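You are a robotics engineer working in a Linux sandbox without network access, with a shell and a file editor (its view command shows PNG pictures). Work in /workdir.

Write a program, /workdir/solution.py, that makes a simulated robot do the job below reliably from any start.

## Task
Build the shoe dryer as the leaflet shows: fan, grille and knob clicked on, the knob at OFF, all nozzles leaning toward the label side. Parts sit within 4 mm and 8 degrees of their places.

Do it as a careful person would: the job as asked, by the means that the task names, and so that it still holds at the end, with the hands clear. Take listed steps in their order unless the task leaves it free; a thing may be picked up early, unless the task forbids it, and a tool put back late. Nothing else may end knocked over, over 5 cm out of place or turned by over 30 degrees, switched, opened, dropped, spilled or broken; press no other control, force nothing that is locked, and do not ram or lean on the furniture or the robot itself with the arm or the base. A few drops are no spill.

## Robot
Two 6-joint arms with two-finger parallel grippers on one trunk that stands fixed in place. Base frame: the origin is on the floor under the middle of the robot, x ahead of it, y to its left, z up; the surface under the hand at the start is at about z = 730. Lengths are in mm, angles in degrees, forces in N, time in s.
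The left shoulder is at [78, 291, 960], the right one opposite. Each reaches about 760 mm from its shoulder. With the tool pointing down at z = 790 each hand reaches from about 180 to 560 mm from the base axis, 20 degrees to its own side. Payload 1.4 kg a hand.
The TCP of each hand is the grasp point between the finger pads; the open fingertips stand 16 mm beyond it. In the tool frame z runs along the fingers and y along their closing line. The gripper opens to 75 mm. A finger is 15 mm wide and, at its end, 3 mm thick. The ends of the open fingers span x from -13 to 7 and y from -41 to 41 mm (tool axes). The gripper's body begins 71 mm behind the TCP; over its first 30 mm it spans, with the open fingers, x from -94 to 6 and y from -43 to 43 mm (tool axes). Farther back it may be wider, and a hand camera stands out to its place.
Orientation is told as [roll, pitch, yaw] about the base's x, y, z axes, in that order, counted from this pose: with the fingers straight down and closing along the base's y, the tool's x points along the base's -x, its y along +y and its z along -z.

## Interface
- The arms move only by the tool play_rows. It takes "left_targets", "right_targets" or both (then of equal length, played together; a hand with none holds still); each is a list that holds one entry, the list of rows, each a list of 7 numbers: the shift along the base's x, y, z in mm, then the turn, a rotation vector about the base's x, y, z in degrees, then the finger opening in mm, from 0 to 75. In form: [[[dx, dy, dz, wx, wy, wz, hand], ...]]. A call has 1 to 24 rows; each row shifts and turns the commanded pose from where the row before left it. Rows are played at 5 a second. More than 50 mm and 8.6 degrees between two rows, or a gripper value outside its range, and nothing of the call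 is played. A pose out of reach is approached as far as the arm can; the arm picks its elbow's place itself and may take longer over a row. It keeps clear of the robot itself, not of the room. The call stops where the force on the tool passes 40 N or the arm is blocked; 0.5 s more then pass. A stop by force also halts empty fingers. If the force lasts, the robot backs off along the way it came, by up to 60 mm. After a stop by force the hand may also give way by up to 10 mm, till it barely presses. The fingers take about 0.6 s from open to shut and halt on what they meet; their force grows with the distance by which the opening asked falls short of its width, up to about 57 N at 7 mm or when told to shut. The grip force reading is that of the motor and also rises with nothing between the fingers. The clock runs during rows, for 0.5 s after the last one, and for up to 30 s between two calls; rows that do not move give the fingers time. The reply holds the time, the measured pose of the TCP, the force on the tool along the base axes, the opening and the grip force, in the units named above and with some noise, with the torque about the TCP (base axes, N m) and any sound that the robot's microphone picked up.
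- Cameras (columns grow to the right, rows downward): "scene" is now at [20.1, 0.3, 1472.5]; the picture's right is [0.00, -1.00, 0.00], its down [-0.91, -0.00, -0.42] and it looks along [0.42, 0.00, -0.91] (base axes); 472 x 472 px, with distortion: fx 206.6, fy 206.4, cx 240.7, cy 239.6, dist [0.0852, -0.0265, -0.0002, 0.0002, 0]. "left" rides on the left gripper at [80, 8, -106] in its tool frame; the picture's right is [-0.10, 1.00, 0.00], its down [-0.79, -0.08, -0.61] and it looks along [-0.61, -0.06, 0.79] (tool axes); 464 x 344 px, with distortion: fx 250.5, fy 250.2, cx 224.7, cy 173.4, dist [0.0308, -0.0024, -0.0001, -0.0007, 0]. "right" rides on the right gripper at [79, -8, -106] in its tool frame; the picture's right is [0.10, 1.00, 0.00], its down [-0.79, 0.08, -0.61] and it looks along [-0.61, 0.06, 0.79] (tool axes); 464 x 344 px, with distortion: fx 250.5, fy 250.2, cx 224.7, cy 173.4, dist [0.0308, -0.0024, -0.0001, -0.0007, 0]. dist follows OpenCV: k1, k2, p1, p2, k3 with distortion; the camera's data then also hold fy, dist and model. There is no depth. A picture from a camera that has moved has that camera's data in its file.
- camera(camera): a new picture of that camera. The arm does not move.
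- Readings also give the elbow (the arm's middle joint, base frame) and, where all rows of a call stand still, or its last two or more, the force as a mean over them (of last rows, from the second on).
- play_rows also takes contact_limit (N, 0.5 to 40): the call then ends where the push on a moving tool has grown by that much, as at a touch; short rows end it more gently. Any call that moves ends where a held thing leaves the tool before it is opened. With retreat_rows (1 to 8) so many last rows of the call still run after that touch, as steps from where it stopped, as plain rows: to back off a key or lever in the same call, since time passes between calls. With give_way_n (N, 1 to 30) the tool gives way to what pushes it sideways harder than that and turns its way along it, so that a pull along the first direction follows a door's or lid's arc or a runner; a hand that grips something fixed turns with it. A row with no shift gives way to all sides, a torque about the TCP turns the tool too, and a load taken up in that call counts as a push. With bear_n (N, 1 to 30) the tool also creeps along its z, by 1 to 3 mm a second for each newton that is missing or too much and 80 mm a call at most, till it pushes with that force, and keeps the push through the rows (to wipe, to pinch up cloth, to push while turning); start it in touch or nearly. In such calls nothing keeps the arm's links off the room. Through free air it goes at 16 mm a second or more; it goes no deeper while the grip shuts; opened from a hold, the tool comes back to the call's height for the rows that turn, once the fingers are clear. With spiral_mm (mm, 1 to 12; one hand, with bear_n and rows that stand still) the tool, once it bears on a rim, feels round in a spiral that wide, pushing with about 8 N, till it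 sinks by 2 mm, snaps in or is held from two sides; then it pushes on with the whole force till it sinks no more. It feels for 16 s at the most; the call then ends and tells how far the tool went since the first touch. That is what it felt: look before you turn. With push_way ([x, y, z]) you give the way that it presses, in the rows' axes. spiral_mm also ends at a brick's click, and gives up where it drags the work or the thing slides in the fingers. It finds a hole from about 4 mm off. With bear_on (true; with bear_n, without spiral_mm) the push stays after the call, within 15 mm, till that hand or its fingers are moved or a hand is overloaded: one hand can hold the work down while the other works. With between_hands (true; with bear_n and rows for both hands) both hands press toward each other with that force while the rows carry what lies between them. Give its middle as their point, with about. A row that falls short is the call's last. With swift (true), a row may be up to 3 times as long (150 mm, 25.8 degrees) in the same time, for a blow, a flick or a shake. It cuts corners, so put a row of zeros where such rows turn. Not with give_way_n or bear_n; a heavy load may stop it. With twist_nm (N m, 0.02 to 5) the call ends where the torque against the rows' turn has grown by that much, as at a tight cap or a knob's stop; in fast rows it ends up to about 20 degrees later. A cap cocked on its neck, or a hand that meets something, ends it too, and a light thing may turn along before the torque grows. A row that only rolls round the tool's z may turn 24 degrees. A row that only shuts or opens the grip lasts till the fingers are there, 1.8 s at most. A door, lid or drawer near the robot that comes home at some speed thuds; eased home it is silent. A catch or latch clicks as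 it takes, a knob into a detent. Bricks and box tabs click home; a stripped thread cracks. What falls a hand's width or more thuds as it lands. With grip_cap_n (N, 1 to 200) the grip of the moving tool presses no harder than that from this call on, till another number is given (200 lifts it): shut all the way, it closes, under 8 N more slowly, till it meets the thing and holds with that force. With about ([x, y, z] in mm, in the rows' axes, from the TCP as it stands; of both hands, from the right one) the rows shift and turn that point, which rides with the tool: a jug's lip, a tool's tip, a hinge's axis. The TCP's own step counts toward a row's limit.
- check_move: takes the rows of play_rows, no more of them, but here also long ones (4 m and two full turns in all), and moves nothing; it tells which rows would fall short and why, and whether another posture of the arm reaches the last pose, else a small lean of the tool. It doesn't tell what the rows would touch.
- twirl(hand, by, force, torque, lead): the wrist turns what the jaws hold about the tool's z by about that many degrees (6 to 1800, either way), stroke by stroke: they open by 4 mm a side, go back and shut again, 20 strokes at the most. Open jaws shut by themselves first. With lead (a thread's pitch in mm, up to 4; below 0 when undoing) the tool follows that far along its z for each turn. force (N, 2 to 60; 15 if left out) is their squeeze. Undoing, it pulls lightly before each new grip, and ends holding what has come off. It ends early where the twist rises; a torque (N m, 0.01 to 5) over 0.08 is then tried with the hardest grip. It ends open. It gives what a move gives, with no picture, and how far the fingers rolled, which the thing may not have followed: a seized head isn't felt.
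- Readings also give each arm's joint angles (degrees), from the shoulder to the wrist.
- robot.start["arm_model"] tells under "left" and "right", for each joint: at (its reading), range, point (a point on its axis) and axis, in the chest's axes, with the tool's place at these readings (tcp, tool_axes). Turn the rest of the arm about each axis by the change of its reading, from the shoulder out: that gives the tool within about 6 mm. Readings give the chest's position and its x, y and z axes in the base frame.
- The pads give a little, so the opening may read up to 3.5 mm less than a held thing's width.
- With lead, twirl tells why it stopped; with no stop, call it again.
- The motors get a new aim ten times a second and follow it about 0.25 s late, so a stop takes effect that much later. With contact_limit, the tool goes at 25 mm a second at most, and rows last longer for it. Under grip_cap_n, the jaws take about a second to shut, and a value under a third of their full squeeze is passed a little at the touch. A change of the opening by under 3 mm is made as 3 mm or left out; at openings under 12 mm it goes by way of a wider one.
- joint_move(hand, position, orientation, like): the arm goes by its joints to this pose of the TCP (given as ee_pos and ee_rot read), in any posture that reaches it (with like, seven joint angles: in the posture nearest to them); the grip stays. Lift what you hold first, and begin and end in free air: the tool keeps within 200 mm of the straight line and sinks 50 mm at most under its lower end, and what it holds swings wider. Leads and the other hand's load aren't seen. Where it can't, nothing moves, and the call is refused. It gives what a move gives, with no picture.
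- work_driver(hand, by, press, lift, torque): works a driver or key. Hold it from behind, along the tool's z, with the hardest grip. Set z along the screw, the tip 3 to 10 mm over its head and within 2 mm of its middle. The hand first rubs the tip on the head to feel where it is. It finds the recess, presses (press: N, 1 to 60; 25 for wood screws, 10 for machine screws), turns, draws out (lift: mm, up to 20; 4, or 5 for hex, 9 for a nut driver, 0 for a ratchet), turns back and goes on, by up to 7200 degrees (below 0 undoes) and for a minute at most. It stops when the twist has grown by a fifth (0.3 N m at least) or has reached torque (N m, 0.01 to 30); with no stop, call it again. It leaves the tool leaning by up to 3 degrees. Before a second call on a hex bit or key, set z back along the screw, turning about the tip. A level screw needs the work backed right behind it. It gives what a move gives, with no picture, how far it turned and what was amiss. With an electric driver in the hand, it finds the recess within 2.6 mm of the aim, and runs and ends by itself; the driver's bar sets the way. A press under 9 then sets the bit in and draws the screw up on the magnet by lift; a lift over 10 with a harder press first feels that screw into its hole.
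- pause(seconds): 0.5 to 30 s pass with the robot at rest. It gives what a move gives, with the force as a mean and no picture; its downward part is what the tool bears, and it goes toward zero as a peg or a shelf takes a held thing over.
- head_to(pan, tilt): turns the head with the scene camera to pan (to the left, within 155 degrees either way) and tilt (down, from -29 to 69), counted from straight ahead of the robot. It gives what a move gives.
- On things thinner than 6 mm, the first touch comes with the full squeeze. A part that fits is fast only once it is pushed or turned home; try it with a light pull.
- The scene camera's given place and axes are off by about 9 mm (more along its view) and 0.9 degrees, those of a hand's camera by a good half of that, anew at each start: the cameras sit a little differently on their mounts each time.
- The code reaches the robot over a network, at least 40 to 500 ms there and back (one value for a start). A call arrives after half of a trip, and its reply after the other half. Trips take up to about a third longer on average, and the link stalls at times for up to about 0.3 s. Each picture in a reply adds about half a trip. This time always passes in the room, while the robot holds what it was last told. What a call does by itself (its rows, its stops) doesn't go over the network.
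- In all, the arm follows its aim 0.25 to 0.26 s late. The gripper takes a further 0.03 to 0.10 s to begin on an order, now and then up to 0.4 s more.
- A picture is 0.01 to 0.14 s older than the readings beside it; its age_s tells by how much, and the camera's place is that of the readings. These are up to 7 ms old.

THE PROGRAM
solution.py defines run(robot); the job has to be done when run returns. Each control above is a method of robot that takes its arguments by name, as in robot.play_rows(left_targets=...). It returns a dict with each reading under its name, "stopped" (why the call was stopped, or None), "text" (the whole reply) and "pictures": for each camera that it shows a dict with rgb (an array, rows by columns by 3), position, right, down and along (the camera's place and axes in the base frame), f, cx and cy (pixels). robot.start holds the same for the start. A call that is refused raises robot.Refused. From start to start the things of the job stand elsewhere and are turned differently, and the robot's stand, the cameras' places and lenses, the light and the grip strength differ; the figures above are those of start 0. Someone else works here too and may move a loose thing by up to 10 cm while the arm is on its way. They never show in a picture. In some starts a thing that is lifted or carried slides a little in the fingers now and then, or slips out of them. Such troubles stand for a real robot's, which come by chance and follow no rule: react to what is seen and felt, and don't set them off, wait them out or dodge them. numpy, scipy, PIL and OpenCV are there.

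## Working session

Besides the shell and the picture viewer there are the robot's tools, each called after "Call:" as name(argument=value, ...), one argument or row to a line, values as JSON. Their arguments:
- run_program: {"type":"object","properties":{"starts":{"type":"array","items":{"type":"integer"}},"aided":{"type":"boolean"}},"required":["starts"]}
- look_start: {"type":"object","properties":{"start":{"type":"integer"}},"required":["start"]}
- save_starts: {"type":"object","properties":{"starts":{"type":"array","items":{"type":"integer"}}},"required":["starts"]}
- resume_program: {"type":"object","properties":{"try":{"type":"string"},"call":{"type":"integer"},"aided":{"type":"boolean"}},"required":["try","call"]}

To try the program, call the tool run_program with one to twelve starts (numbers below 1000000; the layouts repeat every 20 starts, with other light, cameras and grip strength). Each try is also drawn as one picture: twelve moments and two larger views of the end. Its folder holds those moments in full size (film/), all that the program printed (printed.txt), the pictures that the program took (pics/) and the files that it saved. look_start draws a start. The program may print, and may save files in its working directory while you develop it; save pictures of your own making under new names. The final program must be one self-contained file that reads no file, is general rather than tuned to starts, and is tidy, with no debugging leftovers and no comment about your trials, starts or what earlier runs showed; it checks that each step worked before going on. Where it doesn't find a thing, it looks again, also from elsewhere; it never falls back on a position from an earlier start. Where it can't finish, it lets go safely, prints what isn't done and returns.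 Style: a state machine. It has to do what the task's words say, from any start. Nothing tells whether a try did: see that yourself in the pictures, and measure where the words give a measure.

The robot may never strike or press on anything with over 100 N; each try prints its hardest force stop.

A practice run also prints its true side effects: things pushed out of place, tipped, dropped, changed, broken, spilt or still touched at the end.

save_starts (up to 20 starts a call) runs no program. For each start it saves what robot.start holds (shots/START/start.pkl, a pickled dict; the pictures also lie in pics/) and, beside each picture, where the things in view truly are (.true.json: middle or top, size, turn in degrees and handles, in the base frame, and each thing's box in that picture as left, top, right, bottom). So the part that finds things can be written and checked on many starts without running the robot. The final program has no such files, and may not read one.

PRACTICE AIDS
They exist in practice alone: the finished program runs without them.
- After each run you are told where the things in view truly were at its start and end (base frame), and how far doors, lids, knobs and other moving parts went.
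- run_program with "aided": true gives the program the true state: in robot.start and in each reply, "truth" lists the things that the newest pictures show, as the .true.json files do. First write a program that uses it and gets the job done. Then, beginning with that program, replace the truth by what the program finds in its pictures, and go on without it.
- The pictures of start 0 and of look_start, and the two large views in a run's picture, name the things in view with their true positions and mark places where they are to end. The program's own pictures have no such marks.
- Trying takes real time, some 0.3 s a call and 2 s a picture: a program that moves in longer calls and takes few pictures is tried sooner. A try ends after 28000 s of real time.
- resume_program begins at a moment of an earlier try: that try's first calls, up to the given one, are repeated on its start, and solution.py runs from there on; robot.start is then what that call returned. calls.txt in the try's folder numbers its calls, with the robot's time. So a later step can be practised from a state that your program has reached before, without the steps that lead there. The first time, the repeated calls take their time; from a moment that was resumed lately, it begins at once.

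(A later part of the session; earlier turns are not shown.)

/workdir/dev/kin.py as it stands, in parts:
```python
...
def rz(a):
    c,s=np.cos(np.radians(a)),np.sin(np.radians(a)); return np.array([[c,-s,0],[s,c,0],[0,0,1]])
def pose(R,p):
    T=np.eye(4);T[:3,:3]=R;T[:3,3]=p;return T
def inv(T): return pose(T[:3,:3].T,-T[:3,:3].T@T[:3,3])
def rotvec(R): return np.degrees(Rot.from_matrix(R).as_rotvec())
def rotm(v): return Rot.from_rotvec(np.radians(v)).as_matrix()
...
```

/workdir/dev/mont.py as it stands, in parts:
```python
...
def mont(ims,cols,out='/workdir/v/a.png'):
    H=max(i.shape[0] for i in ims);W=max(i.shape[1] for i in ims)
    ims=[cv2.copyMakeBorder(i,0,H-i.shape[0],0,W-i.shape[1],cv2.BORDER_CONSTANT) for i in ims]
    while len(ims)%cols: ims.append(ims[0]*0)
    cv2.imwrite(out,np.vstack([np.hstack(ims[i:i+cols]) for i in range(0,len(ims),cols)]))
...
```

View /workdir/v/a.png

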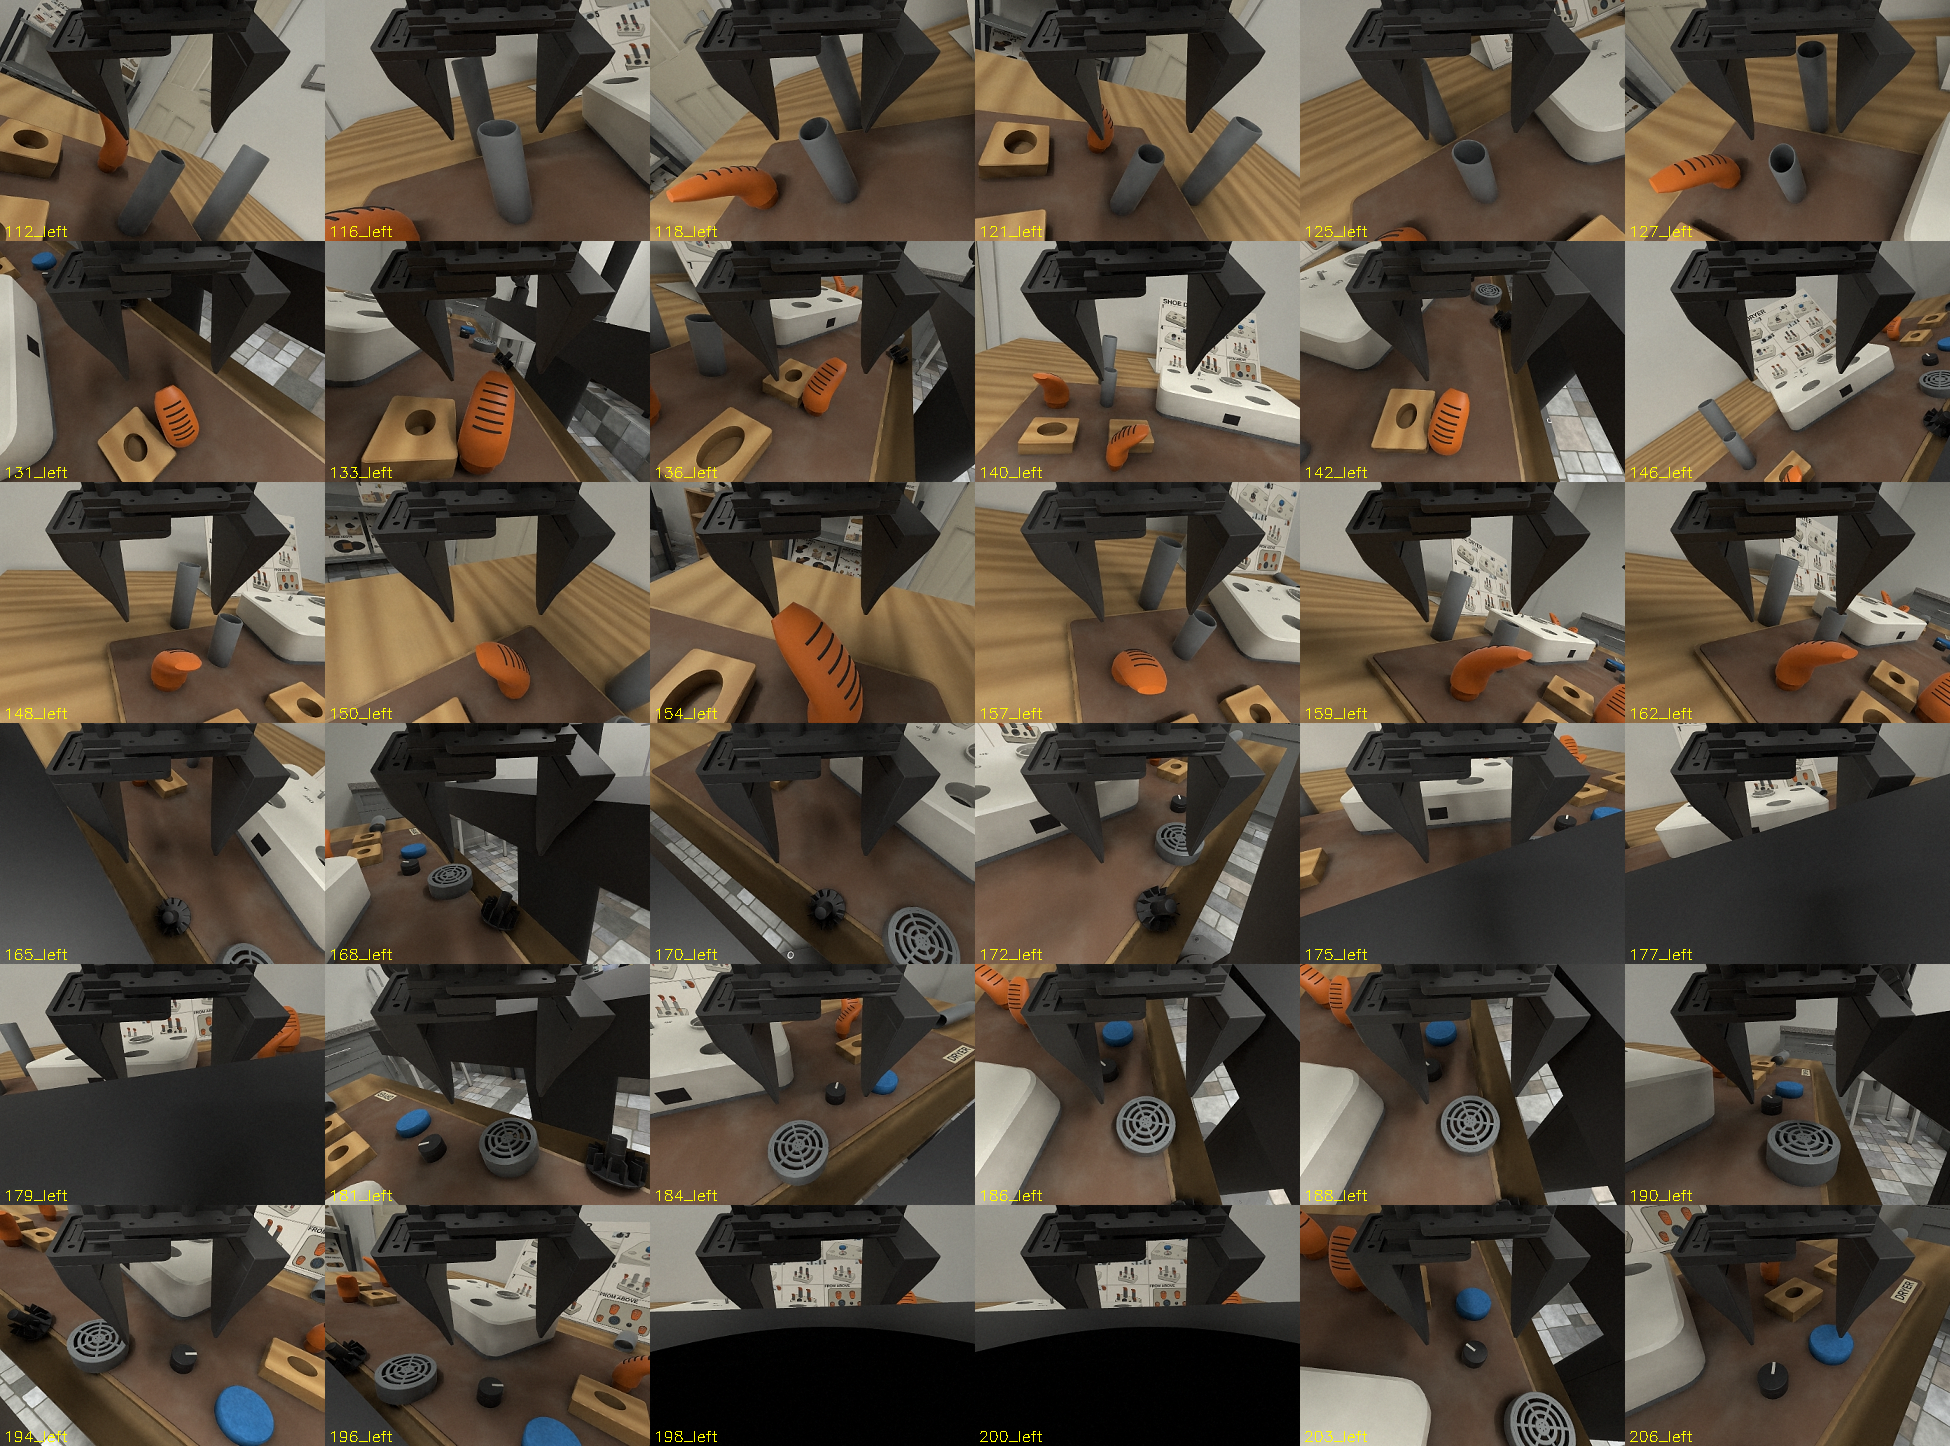

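```bash
cd /workdir; cat > dev/see.py <<'E'
import cv2, numpy as np
from scipy.spatial import Delaunay, ConvexHull
from kin import *

def move(T,P): return P@T[:3,:3].T+T[:3,3]
def unit(v): return v/(np.linalg.norm(v,axis=-1,keepdims=True)+1e-12)
def twist(x): return pose(rotm(x[3:]),x[:3])
def untwist(T): return np.r_[T[:3,3],rotvec(T[:3,:3])]

def oval(a,b,z,x=0,y=0,n=40):
    t=np.arange(n)*2*np.pi/n
    return np.c_[x+a*np.cos(t),y+b*np.sin(t),np.full(n,float(z))]
def rounded(a,b,r,z,n=8):
    t=np.linspace(0,np.pi/2,n)
    P=[np.c_[sx*(a-r)+r*np.cos(t+k*np.pi/2),sy*(b-r)+r*np.sin(t+k*np.pi/2)] for k,(sx,sy) in enumerate([(1,1),(-1,1),(-1,-1),(1,-1)])]
    return np.c_[np.vstack(P),np.full(4*n,float(z))]
def loft(rings):
    A=np.array(rings[:-1]);B=np.array(rings[1:]);A1=np.roll(A,-1,1);B1=np.roll(B,-1,1)
    return np.concatenate([np.stack([A,A1,B1],2).reshape(-1,3,3),np.stack([A,B1,B],2).reshape(-1,3,3)])
def shut(ring): return np.broadcast_to(ring.mean(0),ring.shape)
def solid(rings): return loft([shut(rings[0]),*rings,shut(rings[-1])])
def plate(outer,holes):
    P=np.vstack([outer,*holes]);own=np.concatenate([np.full(len(r),i) for i,r in enumerate([outer,*holes])])
    F=Delaunay(P[:,:2]).simplices;o=own[F]
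    return P[F[(o.min(1)==0)|(o.min(1)!=o.max(1))]]
def convex(P):
    h=ConvexHull(P);t=np.array(P,float)[h.simplices]
    flip=np.einsum('ij,ij->i',np.cross(t[:,1]-t[:,0],t[:,2]-t[:,0]),h.equations[:,:3])<0
    t[flip]=t[flip][:,::-1];return t

class Mesh:
    def __init__(s,tris,crease=50):
        t=np.concatenate(tris);n=np.cross(t[:,1]-t[:,0],t[:,2]-t[:,0]);keep=np.linalg.norm(n,axis=1)>1e-7
        s.keep=keep;s.tris=t[keep];s.normals=unit(n[keep])
        _,s.first,F=np.unique(np.round(s.tris.reshape(-1,3),4)+0.0,axis=0,return_index=True,return_inverse=True);F=F.reshape(-1,3)
        s.verts=s.tris.reshape(-1,3)[s.first];s.F=F
        E=np.sort(np.stack([F,np.roll(F,-1,1)],2).reshape(-1,2),1);o=np.lexsort(E.T);E=E[o];k=np.flatnonzero((E[1:]==E[:-1]).all(1))
        s.edges=E[k];s.faces=np.c_[o[k],o[k+1]]//3
        s.sharp=np.einsum('ij,ij->i',*s.normals[s.faces.T])<np.cos(np.radians(crease))
    def hides(s,eye,P,slack=2.0):
        t=s.tris[np.einsum('ij,ij->i',s.normals,eye-s.tris[:,0])>1e-3]-eye
        C=np.cross(np.roll(t,-1,1),np.roll(t,-2,1));C/=np.einsum('ij,ij->i',C[:,0],t[:,0])[:,None,None]
        d=(P-eye).astype(np.float32);a,b,c=(d@C[:,k].T.astype(np.float32) for k in range(3))
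        L=np.linalg.norm(d,axis=1)
        return ((np.minimum(np.minimum(a,b),c)>=0)&(a+b+c>(L/(L-slack))[:,None])).any(1)
    def outline(s,eye,step,inner=True):
        "points, outward normals, is-silhouette flags; step in radians of view"
        front=(np.einsum('ij,ij->i',s.normals,eye-s.tris[:,0])>0)[s.faces]
        rim=front[:,0]!=front[:,1];k=np.flatnonzero(rim|(s.sharp&front.all(1)&inner))
        A,B=s.verts[s.edges[k].T];N=np.cross(unit(A-eye),unit(B-eye));L=np.linalg.norm(N,axis=1);end=np.cumsum(L)
        at=np.arange(step/2,end[-1],step);i=np.searchsorted(end,at);u=((end[i]-at)/L[i])[:,None]
        P=A[i]*u+B[i]*(1-u);N=unit(N[i]);k=k[i]
        N*=np.sign(np.einsum('ij,ij->i',N,s.normals[s.faces[k]].sum(1)))[:,None]
        m=~s.hides(eye,P+0.25*N)
        return P[m],N[m],rim[k][m],s.edges[k][m],u[m]

class Pic:
    def __init__(s,p):
        s.rgb=np.asarray(p['rgb']);s.img=cv2.GaussianBlur(s.rgb.astype(np.float32),(0,0),0.7)
        s.f=np.array([p['f'],p['fy']]);s.c=np.array([p['cx'],p['cy']]);s.k=np.array(p['dist'],float)
        u,_,v=np.linalg.svd(np.c_[p['right'],p['down'],p['along']]);s.told=pose(u@v,p['position']);s.T=s.told
        s.h,s.w=s.rgb.shape[:2];s.blind=np.zeros((s.h,s.w),np.uint8)
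    def px(s,P):
        q=P[...,:2]/np.maximum(P[...,2:],1.0);x,y=q[...,0],q[...,1];r=np.minimum(x*x+y*y,2.6);k=s.k;g=1+k[0]*r+k[1]*r*r
        return np.stack([x*g+2*k[2]*x*y+k[3]*(r+2*x*x),y*g+k[2]*(r+2*y*y)+2*k[3]*x*y],-1)*s.f+s.c
    def ray(s,uv):
        uv=np.asarray(uv,float);P=np.concatenate([(uv-s.c)/s.f,np.ones(uv.shape[:-1]+(1,))],-1)*100
        for _ in range(8): P[...,:2]+=(uv-s.px(P))/s.f*90
        return P/100
    def at(s,img,uv):
        uv=uv.astype(np.float32);return cv2.remap(img,uv[...,0],uv[...,1],cv2.INTER_LINEAR,borderMode=cv2.BORDER_REPLICATE)
    def open(s,uv,m=2):
        k=(uv[...,0]>m)&(uv[...,1]>m)&(uv[...,0]<s.w-1-m)&(uv[...,1]<s.h-1-m);i=np.round(uv*k[...,None]).astype(int)
        return k&(s.blind[i[...,1],i[...,0]]==0)
    def edges(s,uv,n,reach,soft=None):
        o=np.arange(-reach-1,reach+1.1,0.5);t=n[:,::-1]*[1,-1]
        Q=uv[:,None]+n[:,None]*o[:,None]
        I=sum(s.at(s.img,Q+k*t[:,None]) for k in(-1,0,1))/3
        G=np.linalg.norm(I[:,2:]-I[:,:-2],axis=2);o=o[1:-1]
        peak=(G[:,1:-1]>=G[:,:-2])&(G[:,1:-1]>G[:,2:])&s.open(Q[:,2:-2])
        S=peak*np.sqrt(G[:,1:-1])*np.exp(-.5*(o[1:-1]/(soft or reach*.6))**2);j=S.argmax(1)+1;i=np.arange(len(j))
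        a,b,c=G[i,j-1],G[i,j],G[i,j+1]
        return o[j]+.25*(a-c)/np.minimum(a-2*b+c,-1e-3),b*(S.max(1)>0)

def match(pic,mesh,T,reach,step=3,inner=True,floor=4):
    "T: object in camera. Returns object points, image normals, target offsets, strengths"
    eye=inv(T)[:3,3];P,N,rim,E,u=mesh.outline(eye,step/pic.f[0],inner)
    C=move(T,P);uv=pic.px(C);m=pic.open(uv)&(C[:,2]>20)
    if m.sum()<3: return None
    P,N,uv,E,u,rim=P[m],N[m],uv[m],E[m],u[m],rim[m];n=unit(pic.px(move(T,P+.3*N))-uv)
    d,g=pic.edges(uv,n,reach)
    return dict(P=P,n=n,to=uv+n*d[:,None],w=np.clip((g-floor)/(3*floor),0,1),E=E,u=u,g=g,rim=rim)
def resid(pic,M,T,P=None): return np.einsum('ij,ij->i',M['n'],pic.px(move(T,M['P'] if P is None else P))-M['to'])
def jac(pic,M,T):
    C=move(T,M['P']);a=M['n']*pic.f/C[:,2:];a=np.c_[a,-np.einsum('ij,ij->i',a,C[:,:2])/C[:,2]]@T[:3,:3]
    return np.c_[a,np.radians(np.cross(M['P'],a))]
def fit(pic,mesh,T,reaches=(16,12,8,6,4,3,2.5,2),prior=(20,20,20,5,5,5),inner=True):
    T0=T;W=np.diag(1/np.array(prior,float)**2)
    for reach in reaches:
        M=match(pic,mesh,T,reach,inner=inner)
        if M is None: return T,None,None
        for k in range(4):
            r=resid(pic,M,T);J=jac(pic,M,T);sg=max(.35,reach/(3+2*k));w=M['w']/(1+(r/sg)**2)**1.5/sg**2/4
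            H=J.T@(J*w[:,None]);T=T@twist(-np.linalg.solve(H+W,J.T@(w*r)+W@untwist(inv(T0)@T)))
    M['r']=resid(pic,M,T)
    return T,H,M
def draw(pic,items,sc=2,rot=True,crop=None):
    im=cv2.resize(pic.rgb[...,::-1],None,fx=sc,fy=sc,interpolation=cv2.INTER_CUBIC)
    for mesh,T in items:
        P,N,rim,_,_=mesh.outline(inv(T)[:3,3],2.5/pic.f[0]);C=move(T,P)
        for p,r in zip((pic.px(C[C[:,2]>10])+.5)*sc-.5,rim):
            if abs(p).max()<5000: cv2.circle(im,tuple(int(x) for x in np.round(p*8)),5,(0,255,0) if r else (0,255,255),-1,cv2.LINE_AA,3)
    if crop is not None:
        x,y,r=crop;im=cv2.getRectSubPix(im,(int(2*r*sc),int(2*r*sc)),(float((x+.5)*sc),float((y+.5)*sc)))
    return cv2.rotate(im,cv2.ROTATE_180) if rot else im
def truth_pose(t,dz=None):
    return pose(rz(t['yaw']),[t['centre'][0],t['centre'][1],t['foot_top_z'][0]])
E
cat > dev/t1.py <<'E'
import pickle,sys
from see import *; from mont import mont
L=pickle.load(open('/workdir/runs/006_start2/log.pkl','rb'))
B=pose(rz(73),[449,84,740])
# orthophotos of the top face from several views, by told pose
ims=[]
for i in [0,1,2,3,4,5,6,7]:
    p=Pic(L[i]['pic']);T=inv(p.T)@B
    x,y=np.meshgrid(np.arange(-180,180,.8),np.arange(120,-120,-.8))
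    ims.append(p.at(p.rgb,p.px(move(T,np.dstack([x,y,x*0+60]))))[...,::-1].copy())
    for a in range(-150,151,50): cv2.line(ims[-1],(int((a+180)/.8),0),(int((a+180)/.8),300),(0,255,0),1)
    for a in range(-100,101,50): cv2.line(ims[-1],(0,int((a+120)/.8)),(450,int((a+120)/.8)),(0,255,0),1)
mont(ims,4)
E
cd dev; python3 t1.py
```

```text
(no output)
```

View /workdir/v/a.png

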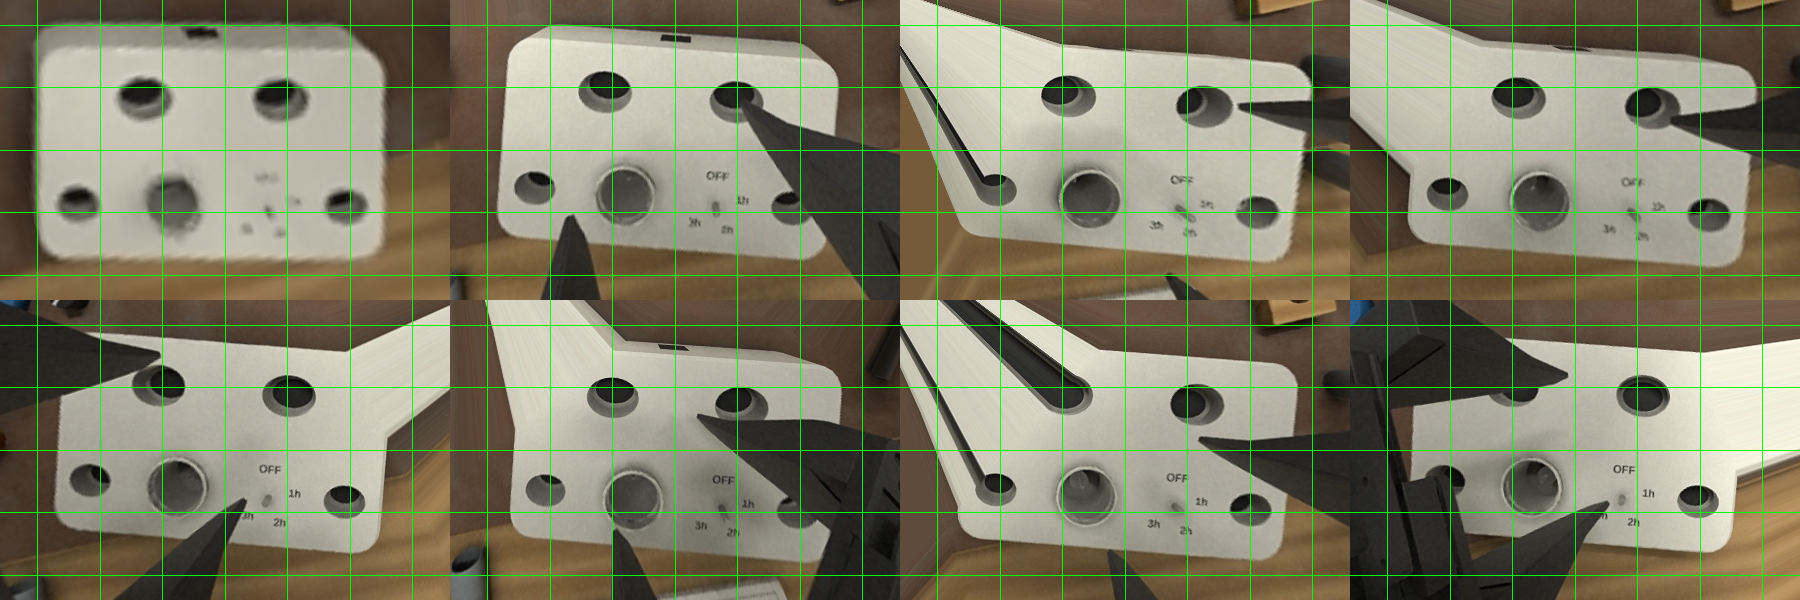

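```bash
cd /workdir/dev; cat > ba.py <<'E'
import pickle
from see import *; from mont import mont
np.set_printoptions(precision=2,suppress=True,linewidth=200)
def load(run):
    L=pickle.load(open(f'/workdir/runs/{run}/log.pkl','rb'))
    for l in L:
        l['p']=Pic(l['pic']); l['g']=l['r'].get(l['cam']+'_grip_width',-1)
    return L
def crude_masks(L):
    for h in ('left','right'):
        for g in (0,75):
            S=[l for l in L if l['cam']==h and abs(l['g']-g)<3]
            if len(S)<5: continue
            A=np.array([l['p'].img.max(2) for l in S]);m=(np.percentile(A,90,axis=0)<100)
            m=cv2.morphologyEx(m.astype(np.uint8),cv2.MORPH_OPEN,np.ones((3,3)))
            n,lab,st,_=cv2.connectedComponentsWithStats(m);m=(lab==1+st[1:,4].argmax()).astype(np.uint8)
            for l in S: l['p'].blind=cv2.dilate(m,np.ones((7,7),np.uint8)); l['masked']=1
def shape_ba(build,par,free,obs,iters=8,reach=3,pose_prior=(5,5,5,2,2,2),crease=50,inner=True,shared=None,sig=3):
    "obs: list of [pic,T]; updates par and T in place"
    for it in range(iters):
        tris=build(par);mesh=Mesh(tris,crease);D=[]
        for k in free:
            q=dict(par);q[k]+=.01;D.append((np.concatenate(build(q))[mesh.keep].reshape(-1,3)[mesh.first]-mesh.verts)/.01)
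        n=len(free);N=n+6*len(obs);H=np.zeros((N,N));g=np.zeros(N);H[:n,:n]+=np.eye(n)/sig**2;R=[]
        for i,(pic,T) in enumerate(obs):
            ix=np.r_[:n,n+6*i:n+6*i+6];H[ix[n:],ix[n:]]+=1/np.array(pose_prior)**2
            M=match(pic,mesh,T,reach,step=2,inner=inner)
            if M is None: continue
            r=resid(pic,M,T);J=jac(pic,M,T)
            Js=np.array([np.einsum('ij,ij->i',J[:,:3],d[M['E'][:,0]]*M['u']+d[M['E'][:,1]]*(1-M['u'])) for d in D]).T.reshape(len(r),n)
            J=np.c_[Js,J];sg=.5 if it>iters/2 else 1;w=M['w']/(1+(r/sg)**2)**1.5
            H[np.ix_(ix,ix)]+=J.T@(J*w[:,None]);g[ix]+=J.T@(w*r);R.append(abs(r[M['w']>.3]))
        x=-np.linalg.solve(H,g)
        for k,d in zip(free,x): par[k]+=d
        for i,o in enumerate(obs): o[1]=o[1]@twist(x[n+6*i:n+6*i+6])
    sd=np.sqrt(np.diag(np.linalg.inv(H)))
    print('med',np.median(np.concatenate(R)).round(3),' '.join(f'{k}={par[k]:.2f}({s:.2f})' for k,s in zip(free,sd)))
    return Mesh(build(par),crease)
E
cat > t2.py <<'E'
from ba import *
def base(p):
    h=p['h'];A,B,r,c=p['A'],p['B'],p['r'],p['c']
    top=rounded(A-c,B-c,r-c,h);T=[loft([rounded(A-p['fi'],B-p['fi'],r-p['fi'],p['f0']),rounded(A-p['fi'],B-p['fi'],r-p['fi'],p['fh']),rounded(A,B,r,p['fh']),rounded(A,B,r,h-p['cz']),top])]
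    holes=[]
    for s in (-1,1):
        for k in 'ls':
            a,b,x,y,d,w=[p[k+v] for v in 'abxydw']
            R=[oval(a,b,h,s*x,y),oval(a,b,h-d,s*x,y),oval(a-w,b-w,h-d,s*x,y),oval(a-w,b-w,h-d-3,s*x,y)]
            holes.append(R[0]);T.append(loft(R))
    C=lambda r,z:oval(r,r,z,p['wx'],p['wy'])
    R=[C(p['wo'],h),C(p['wo'],h+p['wh']),C(p['wi'],h+p['wh']),C(p['wi'],h-40)];holes.append(R[0]);T.append(loft(R))
    C=lambda r,z:oval(r,r,z,p['kx'],p['ky'],16)
    T.append(loft([C(p['kr'],h),C(p['kr'],h+p['kh']),C(0,h+p['kh'])]))
    return T+[plate(top,holes)]
if __name__=='__main__':
    par=dict(h=60,A=140,B=85,r=20,c=3,cz=3,fi=1,f0=0,fh=3,la=21.4,lb=16.9,lx=55,ly=42,ld=20,lw=3,sa=16.9,sb=13.4,sx=108,sy=-42,sd=20,sw=3,wx=-40,wy=-42,wo=25,wi=22,wh=3,kx=35,ky=-42,kr=3,kh=11)
    L=load('006_start2');crude_masks(L);B=pose(rz(73),[449,84,740]);mesh=Mesh(base(par))
    obs=[];idx=[]
    for i,l in enumerate(L):
        if l.get('tgt')==[449,84,800]:
            p=l['p'];T=inv(p.T)@B
            if l['cam']=='left': T=T@twist(np.array([-4,-3,0,0,0,-4.]))
            T,H,M=fit(p,mesh,T,(30,25,20,16,12,8,6,4,3,2.5,2))
            q=np.mean(abs(M['r'][M['w']>0])<1);print(i,l['cam'][0],round(q,2),end='; ')
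            if q>.55: obs.append([p,T]);idx.append(i)
    print(len(obs))
    free=[k for k in par if k not in('A','h','ly','f0')]
    mesh=shape_ba(base,par,free,obs,10)
    pickle.dump((par,{i:o[1] for i,o in zip(idx,obs)}),open('base2.pkl','wb'))
    mont([draw(o[0],[(mesh,o[1])],2) for o in obs[1:13:3]],2)
E
time python3 t2.py
```

```text
1 l 0.78; 2 l 0.72; 3 l 0.76; 4 l 0.73; 5 l 0.74; 6 l 0.7; 7 l 0.7; 8 l 0.75; 9 l 0.77; 10 l 0.74; 11 l 0.74; 12 l 0.69; 13 l 0.78; 14 l 0.8; 15 l 0.69; 16 l 0.72; 17 l 0.71; 18 l 0.8; 19 l 0.71; 20 l 0.81; 21 l 0.72; 22 l 0.75; 23 l 0.62; 24 l 0.73; 25 l 0.68; 26 l 0.76; 27 l 0.68; 28 l 0.68; 29 l 0.82; 30 l 0.74; 31 l 0.82; 32 l 0.68; 33 l 0.75; 34 l 0.72; 77 r 0.71; 78 r 0.68; 79 r 0.61; 80 r 0.72; 81 r 0.65; 82 r 0.78; 83 r 0.79; 84 r 0.75; 85 r 0.7; 86 r 0.68; 87 r 0.72; 88 r 0.68; 89 r 0.67; 90 r 0.57; 91 r 0.76; 92 r 0.69; 50
med 0.305 B=84.01(0.03) r=22.12(0.12) c=1.37(0.08) cz=1.40(0.10) fi=0.02(0.03) fh=10.39(0.10) la=22.51(0.03) lb=17.27(0.03) lx=55.58(0.03) ld=20.22(0.08) lw=2.37(0.06) sa=17.22(0.04) sb=13.47(0.04) sx=108.27(0.05) sy=-41.77(0.05) sd=21.07(0.15) sw=2.34(0.10) wx=-35.92(0.05) wy=-41.99(0.07) wo=24.07(0.04) wi=22.25(0.05) wh=2.44(0.07) kx=37.70(0.23) ky=-41.33(0.23) kr=2.69(0.16) kh=12.06(0.30)
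real	0m15.548s
user	0m25.209s
sys	0m3.517s
```

View /workdir/v/a.png

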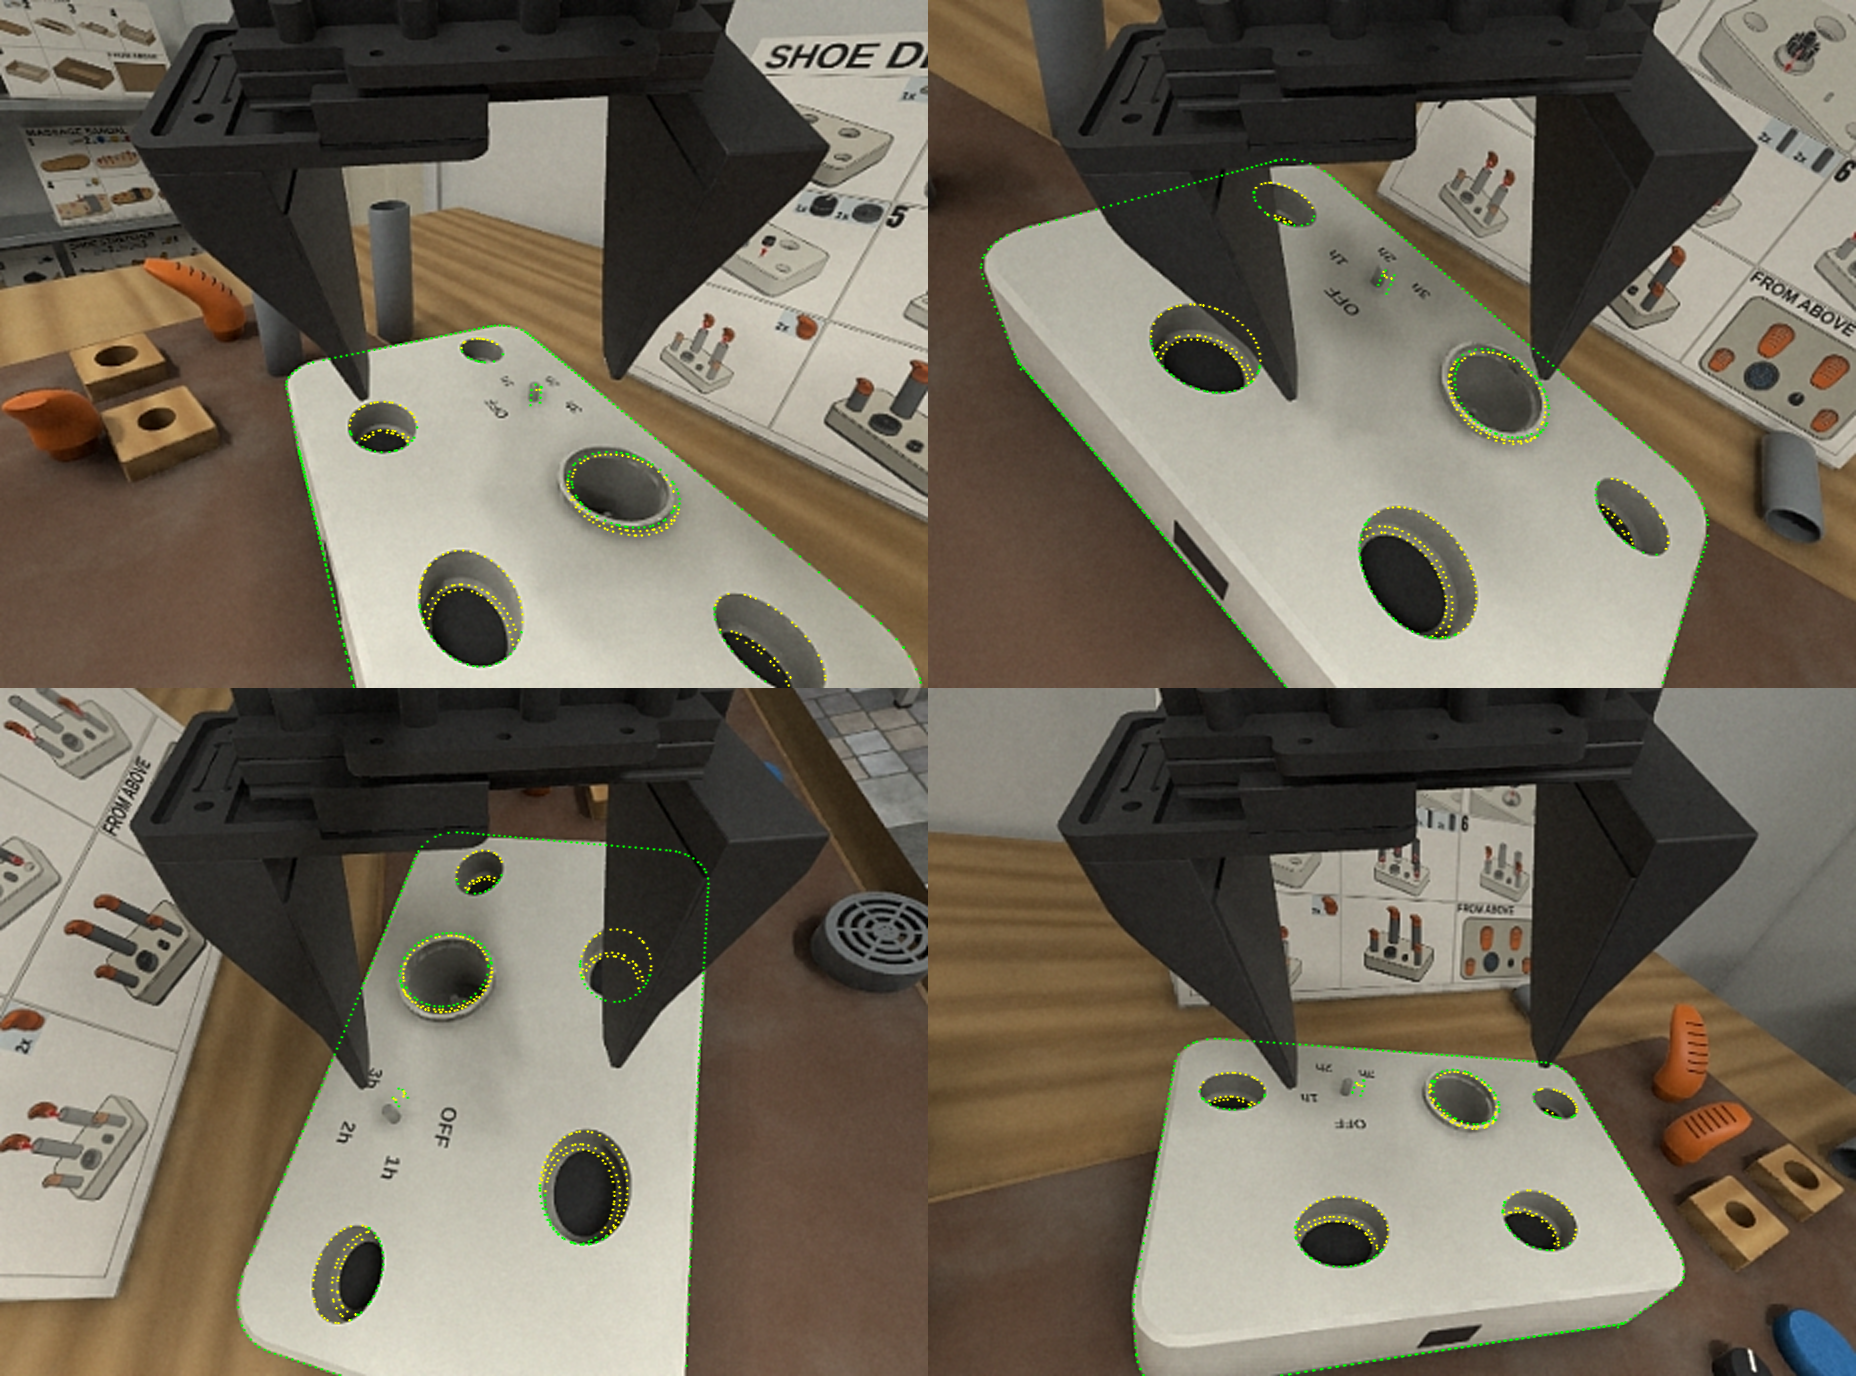

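```bash
cd /workdir/dev; cat > t3.py <<'E'
from ba import *
par,P=pickle.load(open('base2.pkl','rb'));L=load('006_start2');crude_masks(L)
ims=[]
for z in (60,64,68,71):
    x,y=np.meshgrid(np.arange(-75,75,1/6),np.arange(-5,-80,-1/6));S=0;W=0
    for i,T in P.items():
        p=L[i]['p']
        if L[i]['cam']!='left': continue
        C=move(T,np.dstack([x,y,x*0+z]));uv=p.px(C);w=(p.open(uv)*(200/C[...,2])**4)[...,None]
        S=S+w*p.at(p.rgb,uv);W=W+w
    im=np.clip((S/W)[...,::-1]*1.3-30,0,255).astype(np.uint8).copy()
    for a in range(-70,71,10):
        for b in range(-70,0,10): cv2.circle(im,(int((a+75)*6),int((-5-b)*6)),2 if a%50 else 3,(0,0,255),-1)
    cv2.putText(im,str(z),(5,25),0,1,(0,255,255));ims.append(im)
mont(ims,2)
E
python3 t3.py
```

```text
(no output)
```

View /workdir/v/a.png

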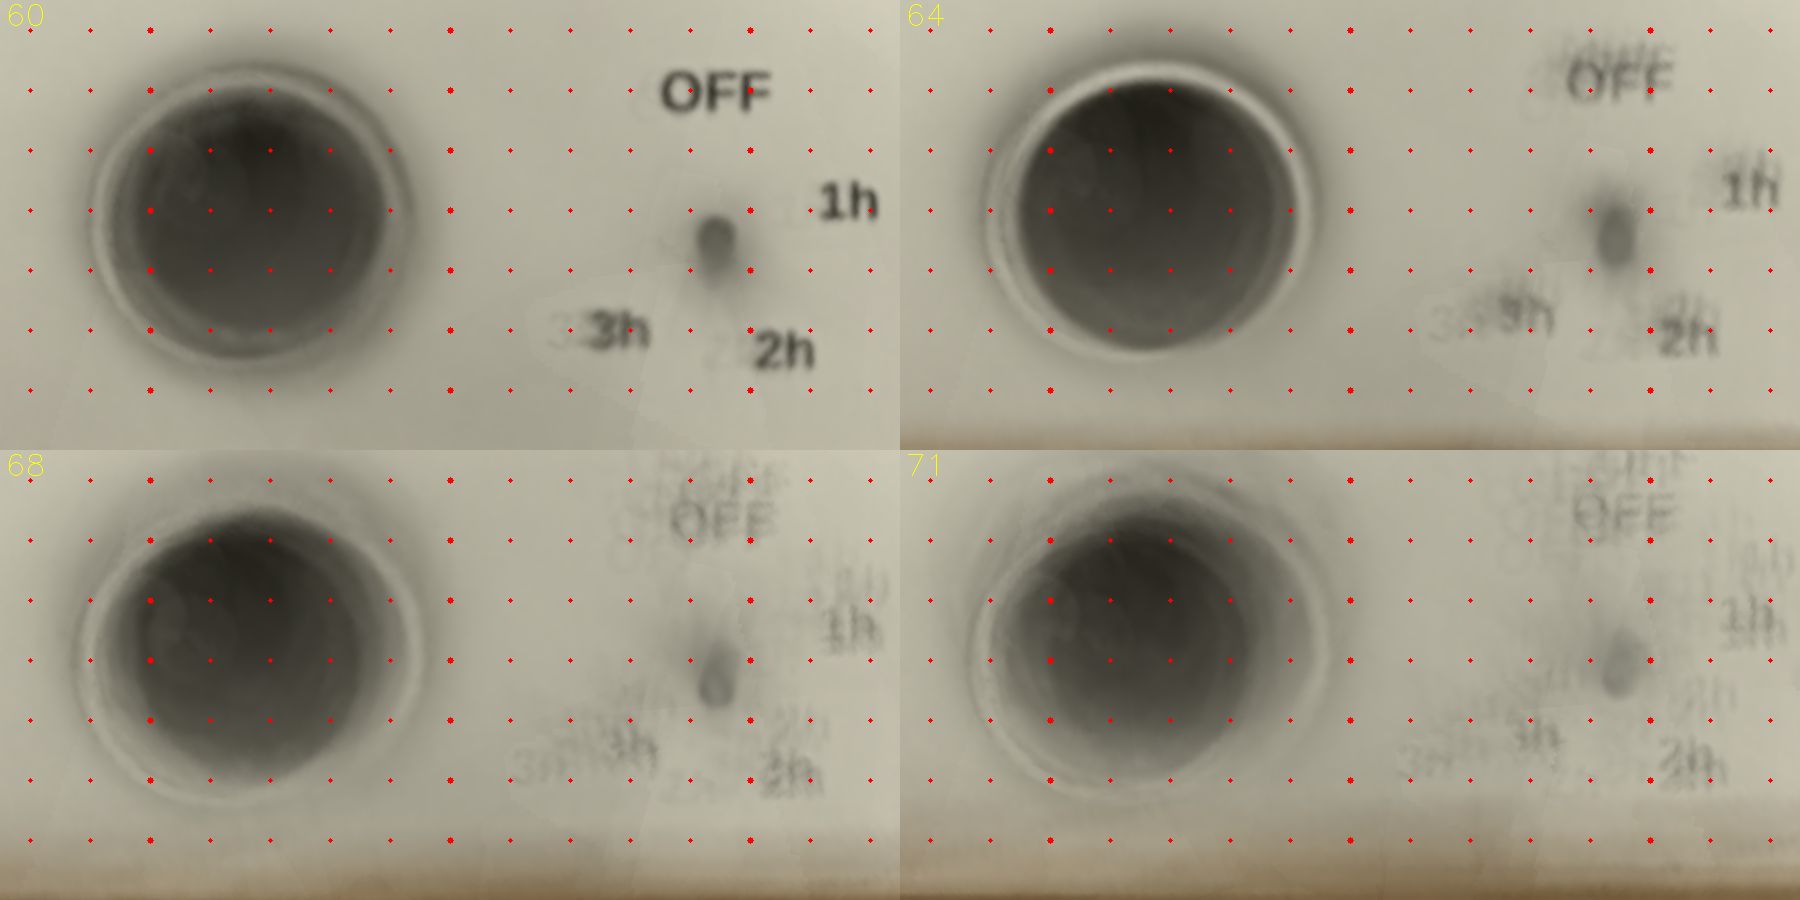

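```bash
cd /workdir/dev; cat > t2.py <<'E'
from ba import *
def base(p):
    h=p['h'];A,B,r,c,e=p['A'],p['B'],p['r'],p['c'],p['dr'];rr=lambda i,z:rounded(A-i,B-i,r-i,z)
    top=rr(c+e,h);T=[loft([rr(p['fi'],0),rr(p['fi'],p['fh']),rr(0,p['fh']),rr(e,h-p['cz']),top])]
    holes=[]
    for s in '01':
        for k in 'ls':
            a,b,d,w=[p[k+v] for v in 'abdw'];x,y=p[k+'x'+s],p[k+'y'+s]
            R=[oval(a,b,h,x,y),oval(a,b,h-d,x,y),oval(a-w,b-w,h-d,x,y),oval(a-w,b-w,h-d-.1,x,y)]
            holes.append(R[0]);T.append(loft(R))
    C=lambda r,z:oval(r,r,z,p['wx'],p['wy'])
    R=[C(p['wo'],h),C(p['wo'],h+p['wh']),C(p['wi'],h+p['wh']),C(p['wi'],h-40)];holes.append(R[0]);T.append(loft(R))
    C=lambda r,z:oval(r,r,z,p['kx'],p['ky'],16)
    T.append(loft([C(p['kr'],h),C(p['kr'],h+p['kh']),C(0,h+p['kh'])]))
    return T+[plate(top,holes)]
if __name__=='__main__':
    par=dict(h=60,A=140,B=85,r=22,c=3,cz=3,dr=1,fi=1,fh=4,la=22,lb=17,lx0=-55,ly0=42,lx1=55,ly1=42,ld=20,lw=2.4,sa=17,sb=13.4,sx0=-108,sy0=-42,sx1=108,sy1=-42,sd=20,sw=2.4,wx=-33.5,wy=-40.5,wo=25.5,wi=22.7,wh=4,kx=44.5,ky=-44,kr=3,kh=11)
    L=load('006_start2');crude_masks(L);B=pose(rz(73),[449,84,740]);mesh=Mesh(base(par))
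    obs=[];idx=[]
    for i,l in enumerate(L):
        if l.get('tgt')==[449,84,800]:
            p=l['p'];T=inv(p.T)@B
            if l['cam']=='left': T=T@twist(np.array([-4,-3,0,0,0,-4.]))
            T,H,M=fit(p,mesh,T,(30,25,20,16,12,8,6,4,3,2.5,2))
            q=np.mean(abs(M['r'][M['w']>0])<1)
            if q>.7: obs.append([p,T]);idx.append(i)
    print(len(obs))
    free=[k for k in par if k not in('A','B')]
    mesh=shape_ba(base,par,free,obs,16,reach=2.5)
    pickle.dump((par,{i:o[1] for i,o in zip(idx,obs)}),open('base2.pkl','wb'))
    mont([draw(o[0],[(mesh,o[1])],2) for o in obs[3:43:10]],2)
E
time python3 t2.py
```

```text
42
med 0.167 h=58.58(0.71) r=22.67(0.11) c=2.71(0.05) cz=4.07(0.12) dr=-0.27(0.06) fi=0.00(0.03) fh=7.39(0.73) la=22.31(0.03) lb=17.32(0.03) lx0=-55.10(0.06) ly0=45.08(0.05) lx1=54.93(0.07) ly1=45.08(0.05) ld=19.87(0.07) lw=1.84(0.06) sa=17.27(0.04) sb=13.75(0.04) sx0=-108.04(0.06) sy0=-39.88(0.06) sx1=108.00(0.08) sy1=-40.01(0.07) sd=20.78(0.15) sw=2.42(0.11) wx=-32.15(0.05) wy=-37.89(0.06) wo=25.49(0.03) wi=22.96(0.03) wh=4.79(0.05) kx=43.91(0.10) ky=-42.03(0.14) kr=2.97(0.07) kh=9.47(0.23)
real	0m20.025s
user	0m32.988s
sys	0m4.568s
```

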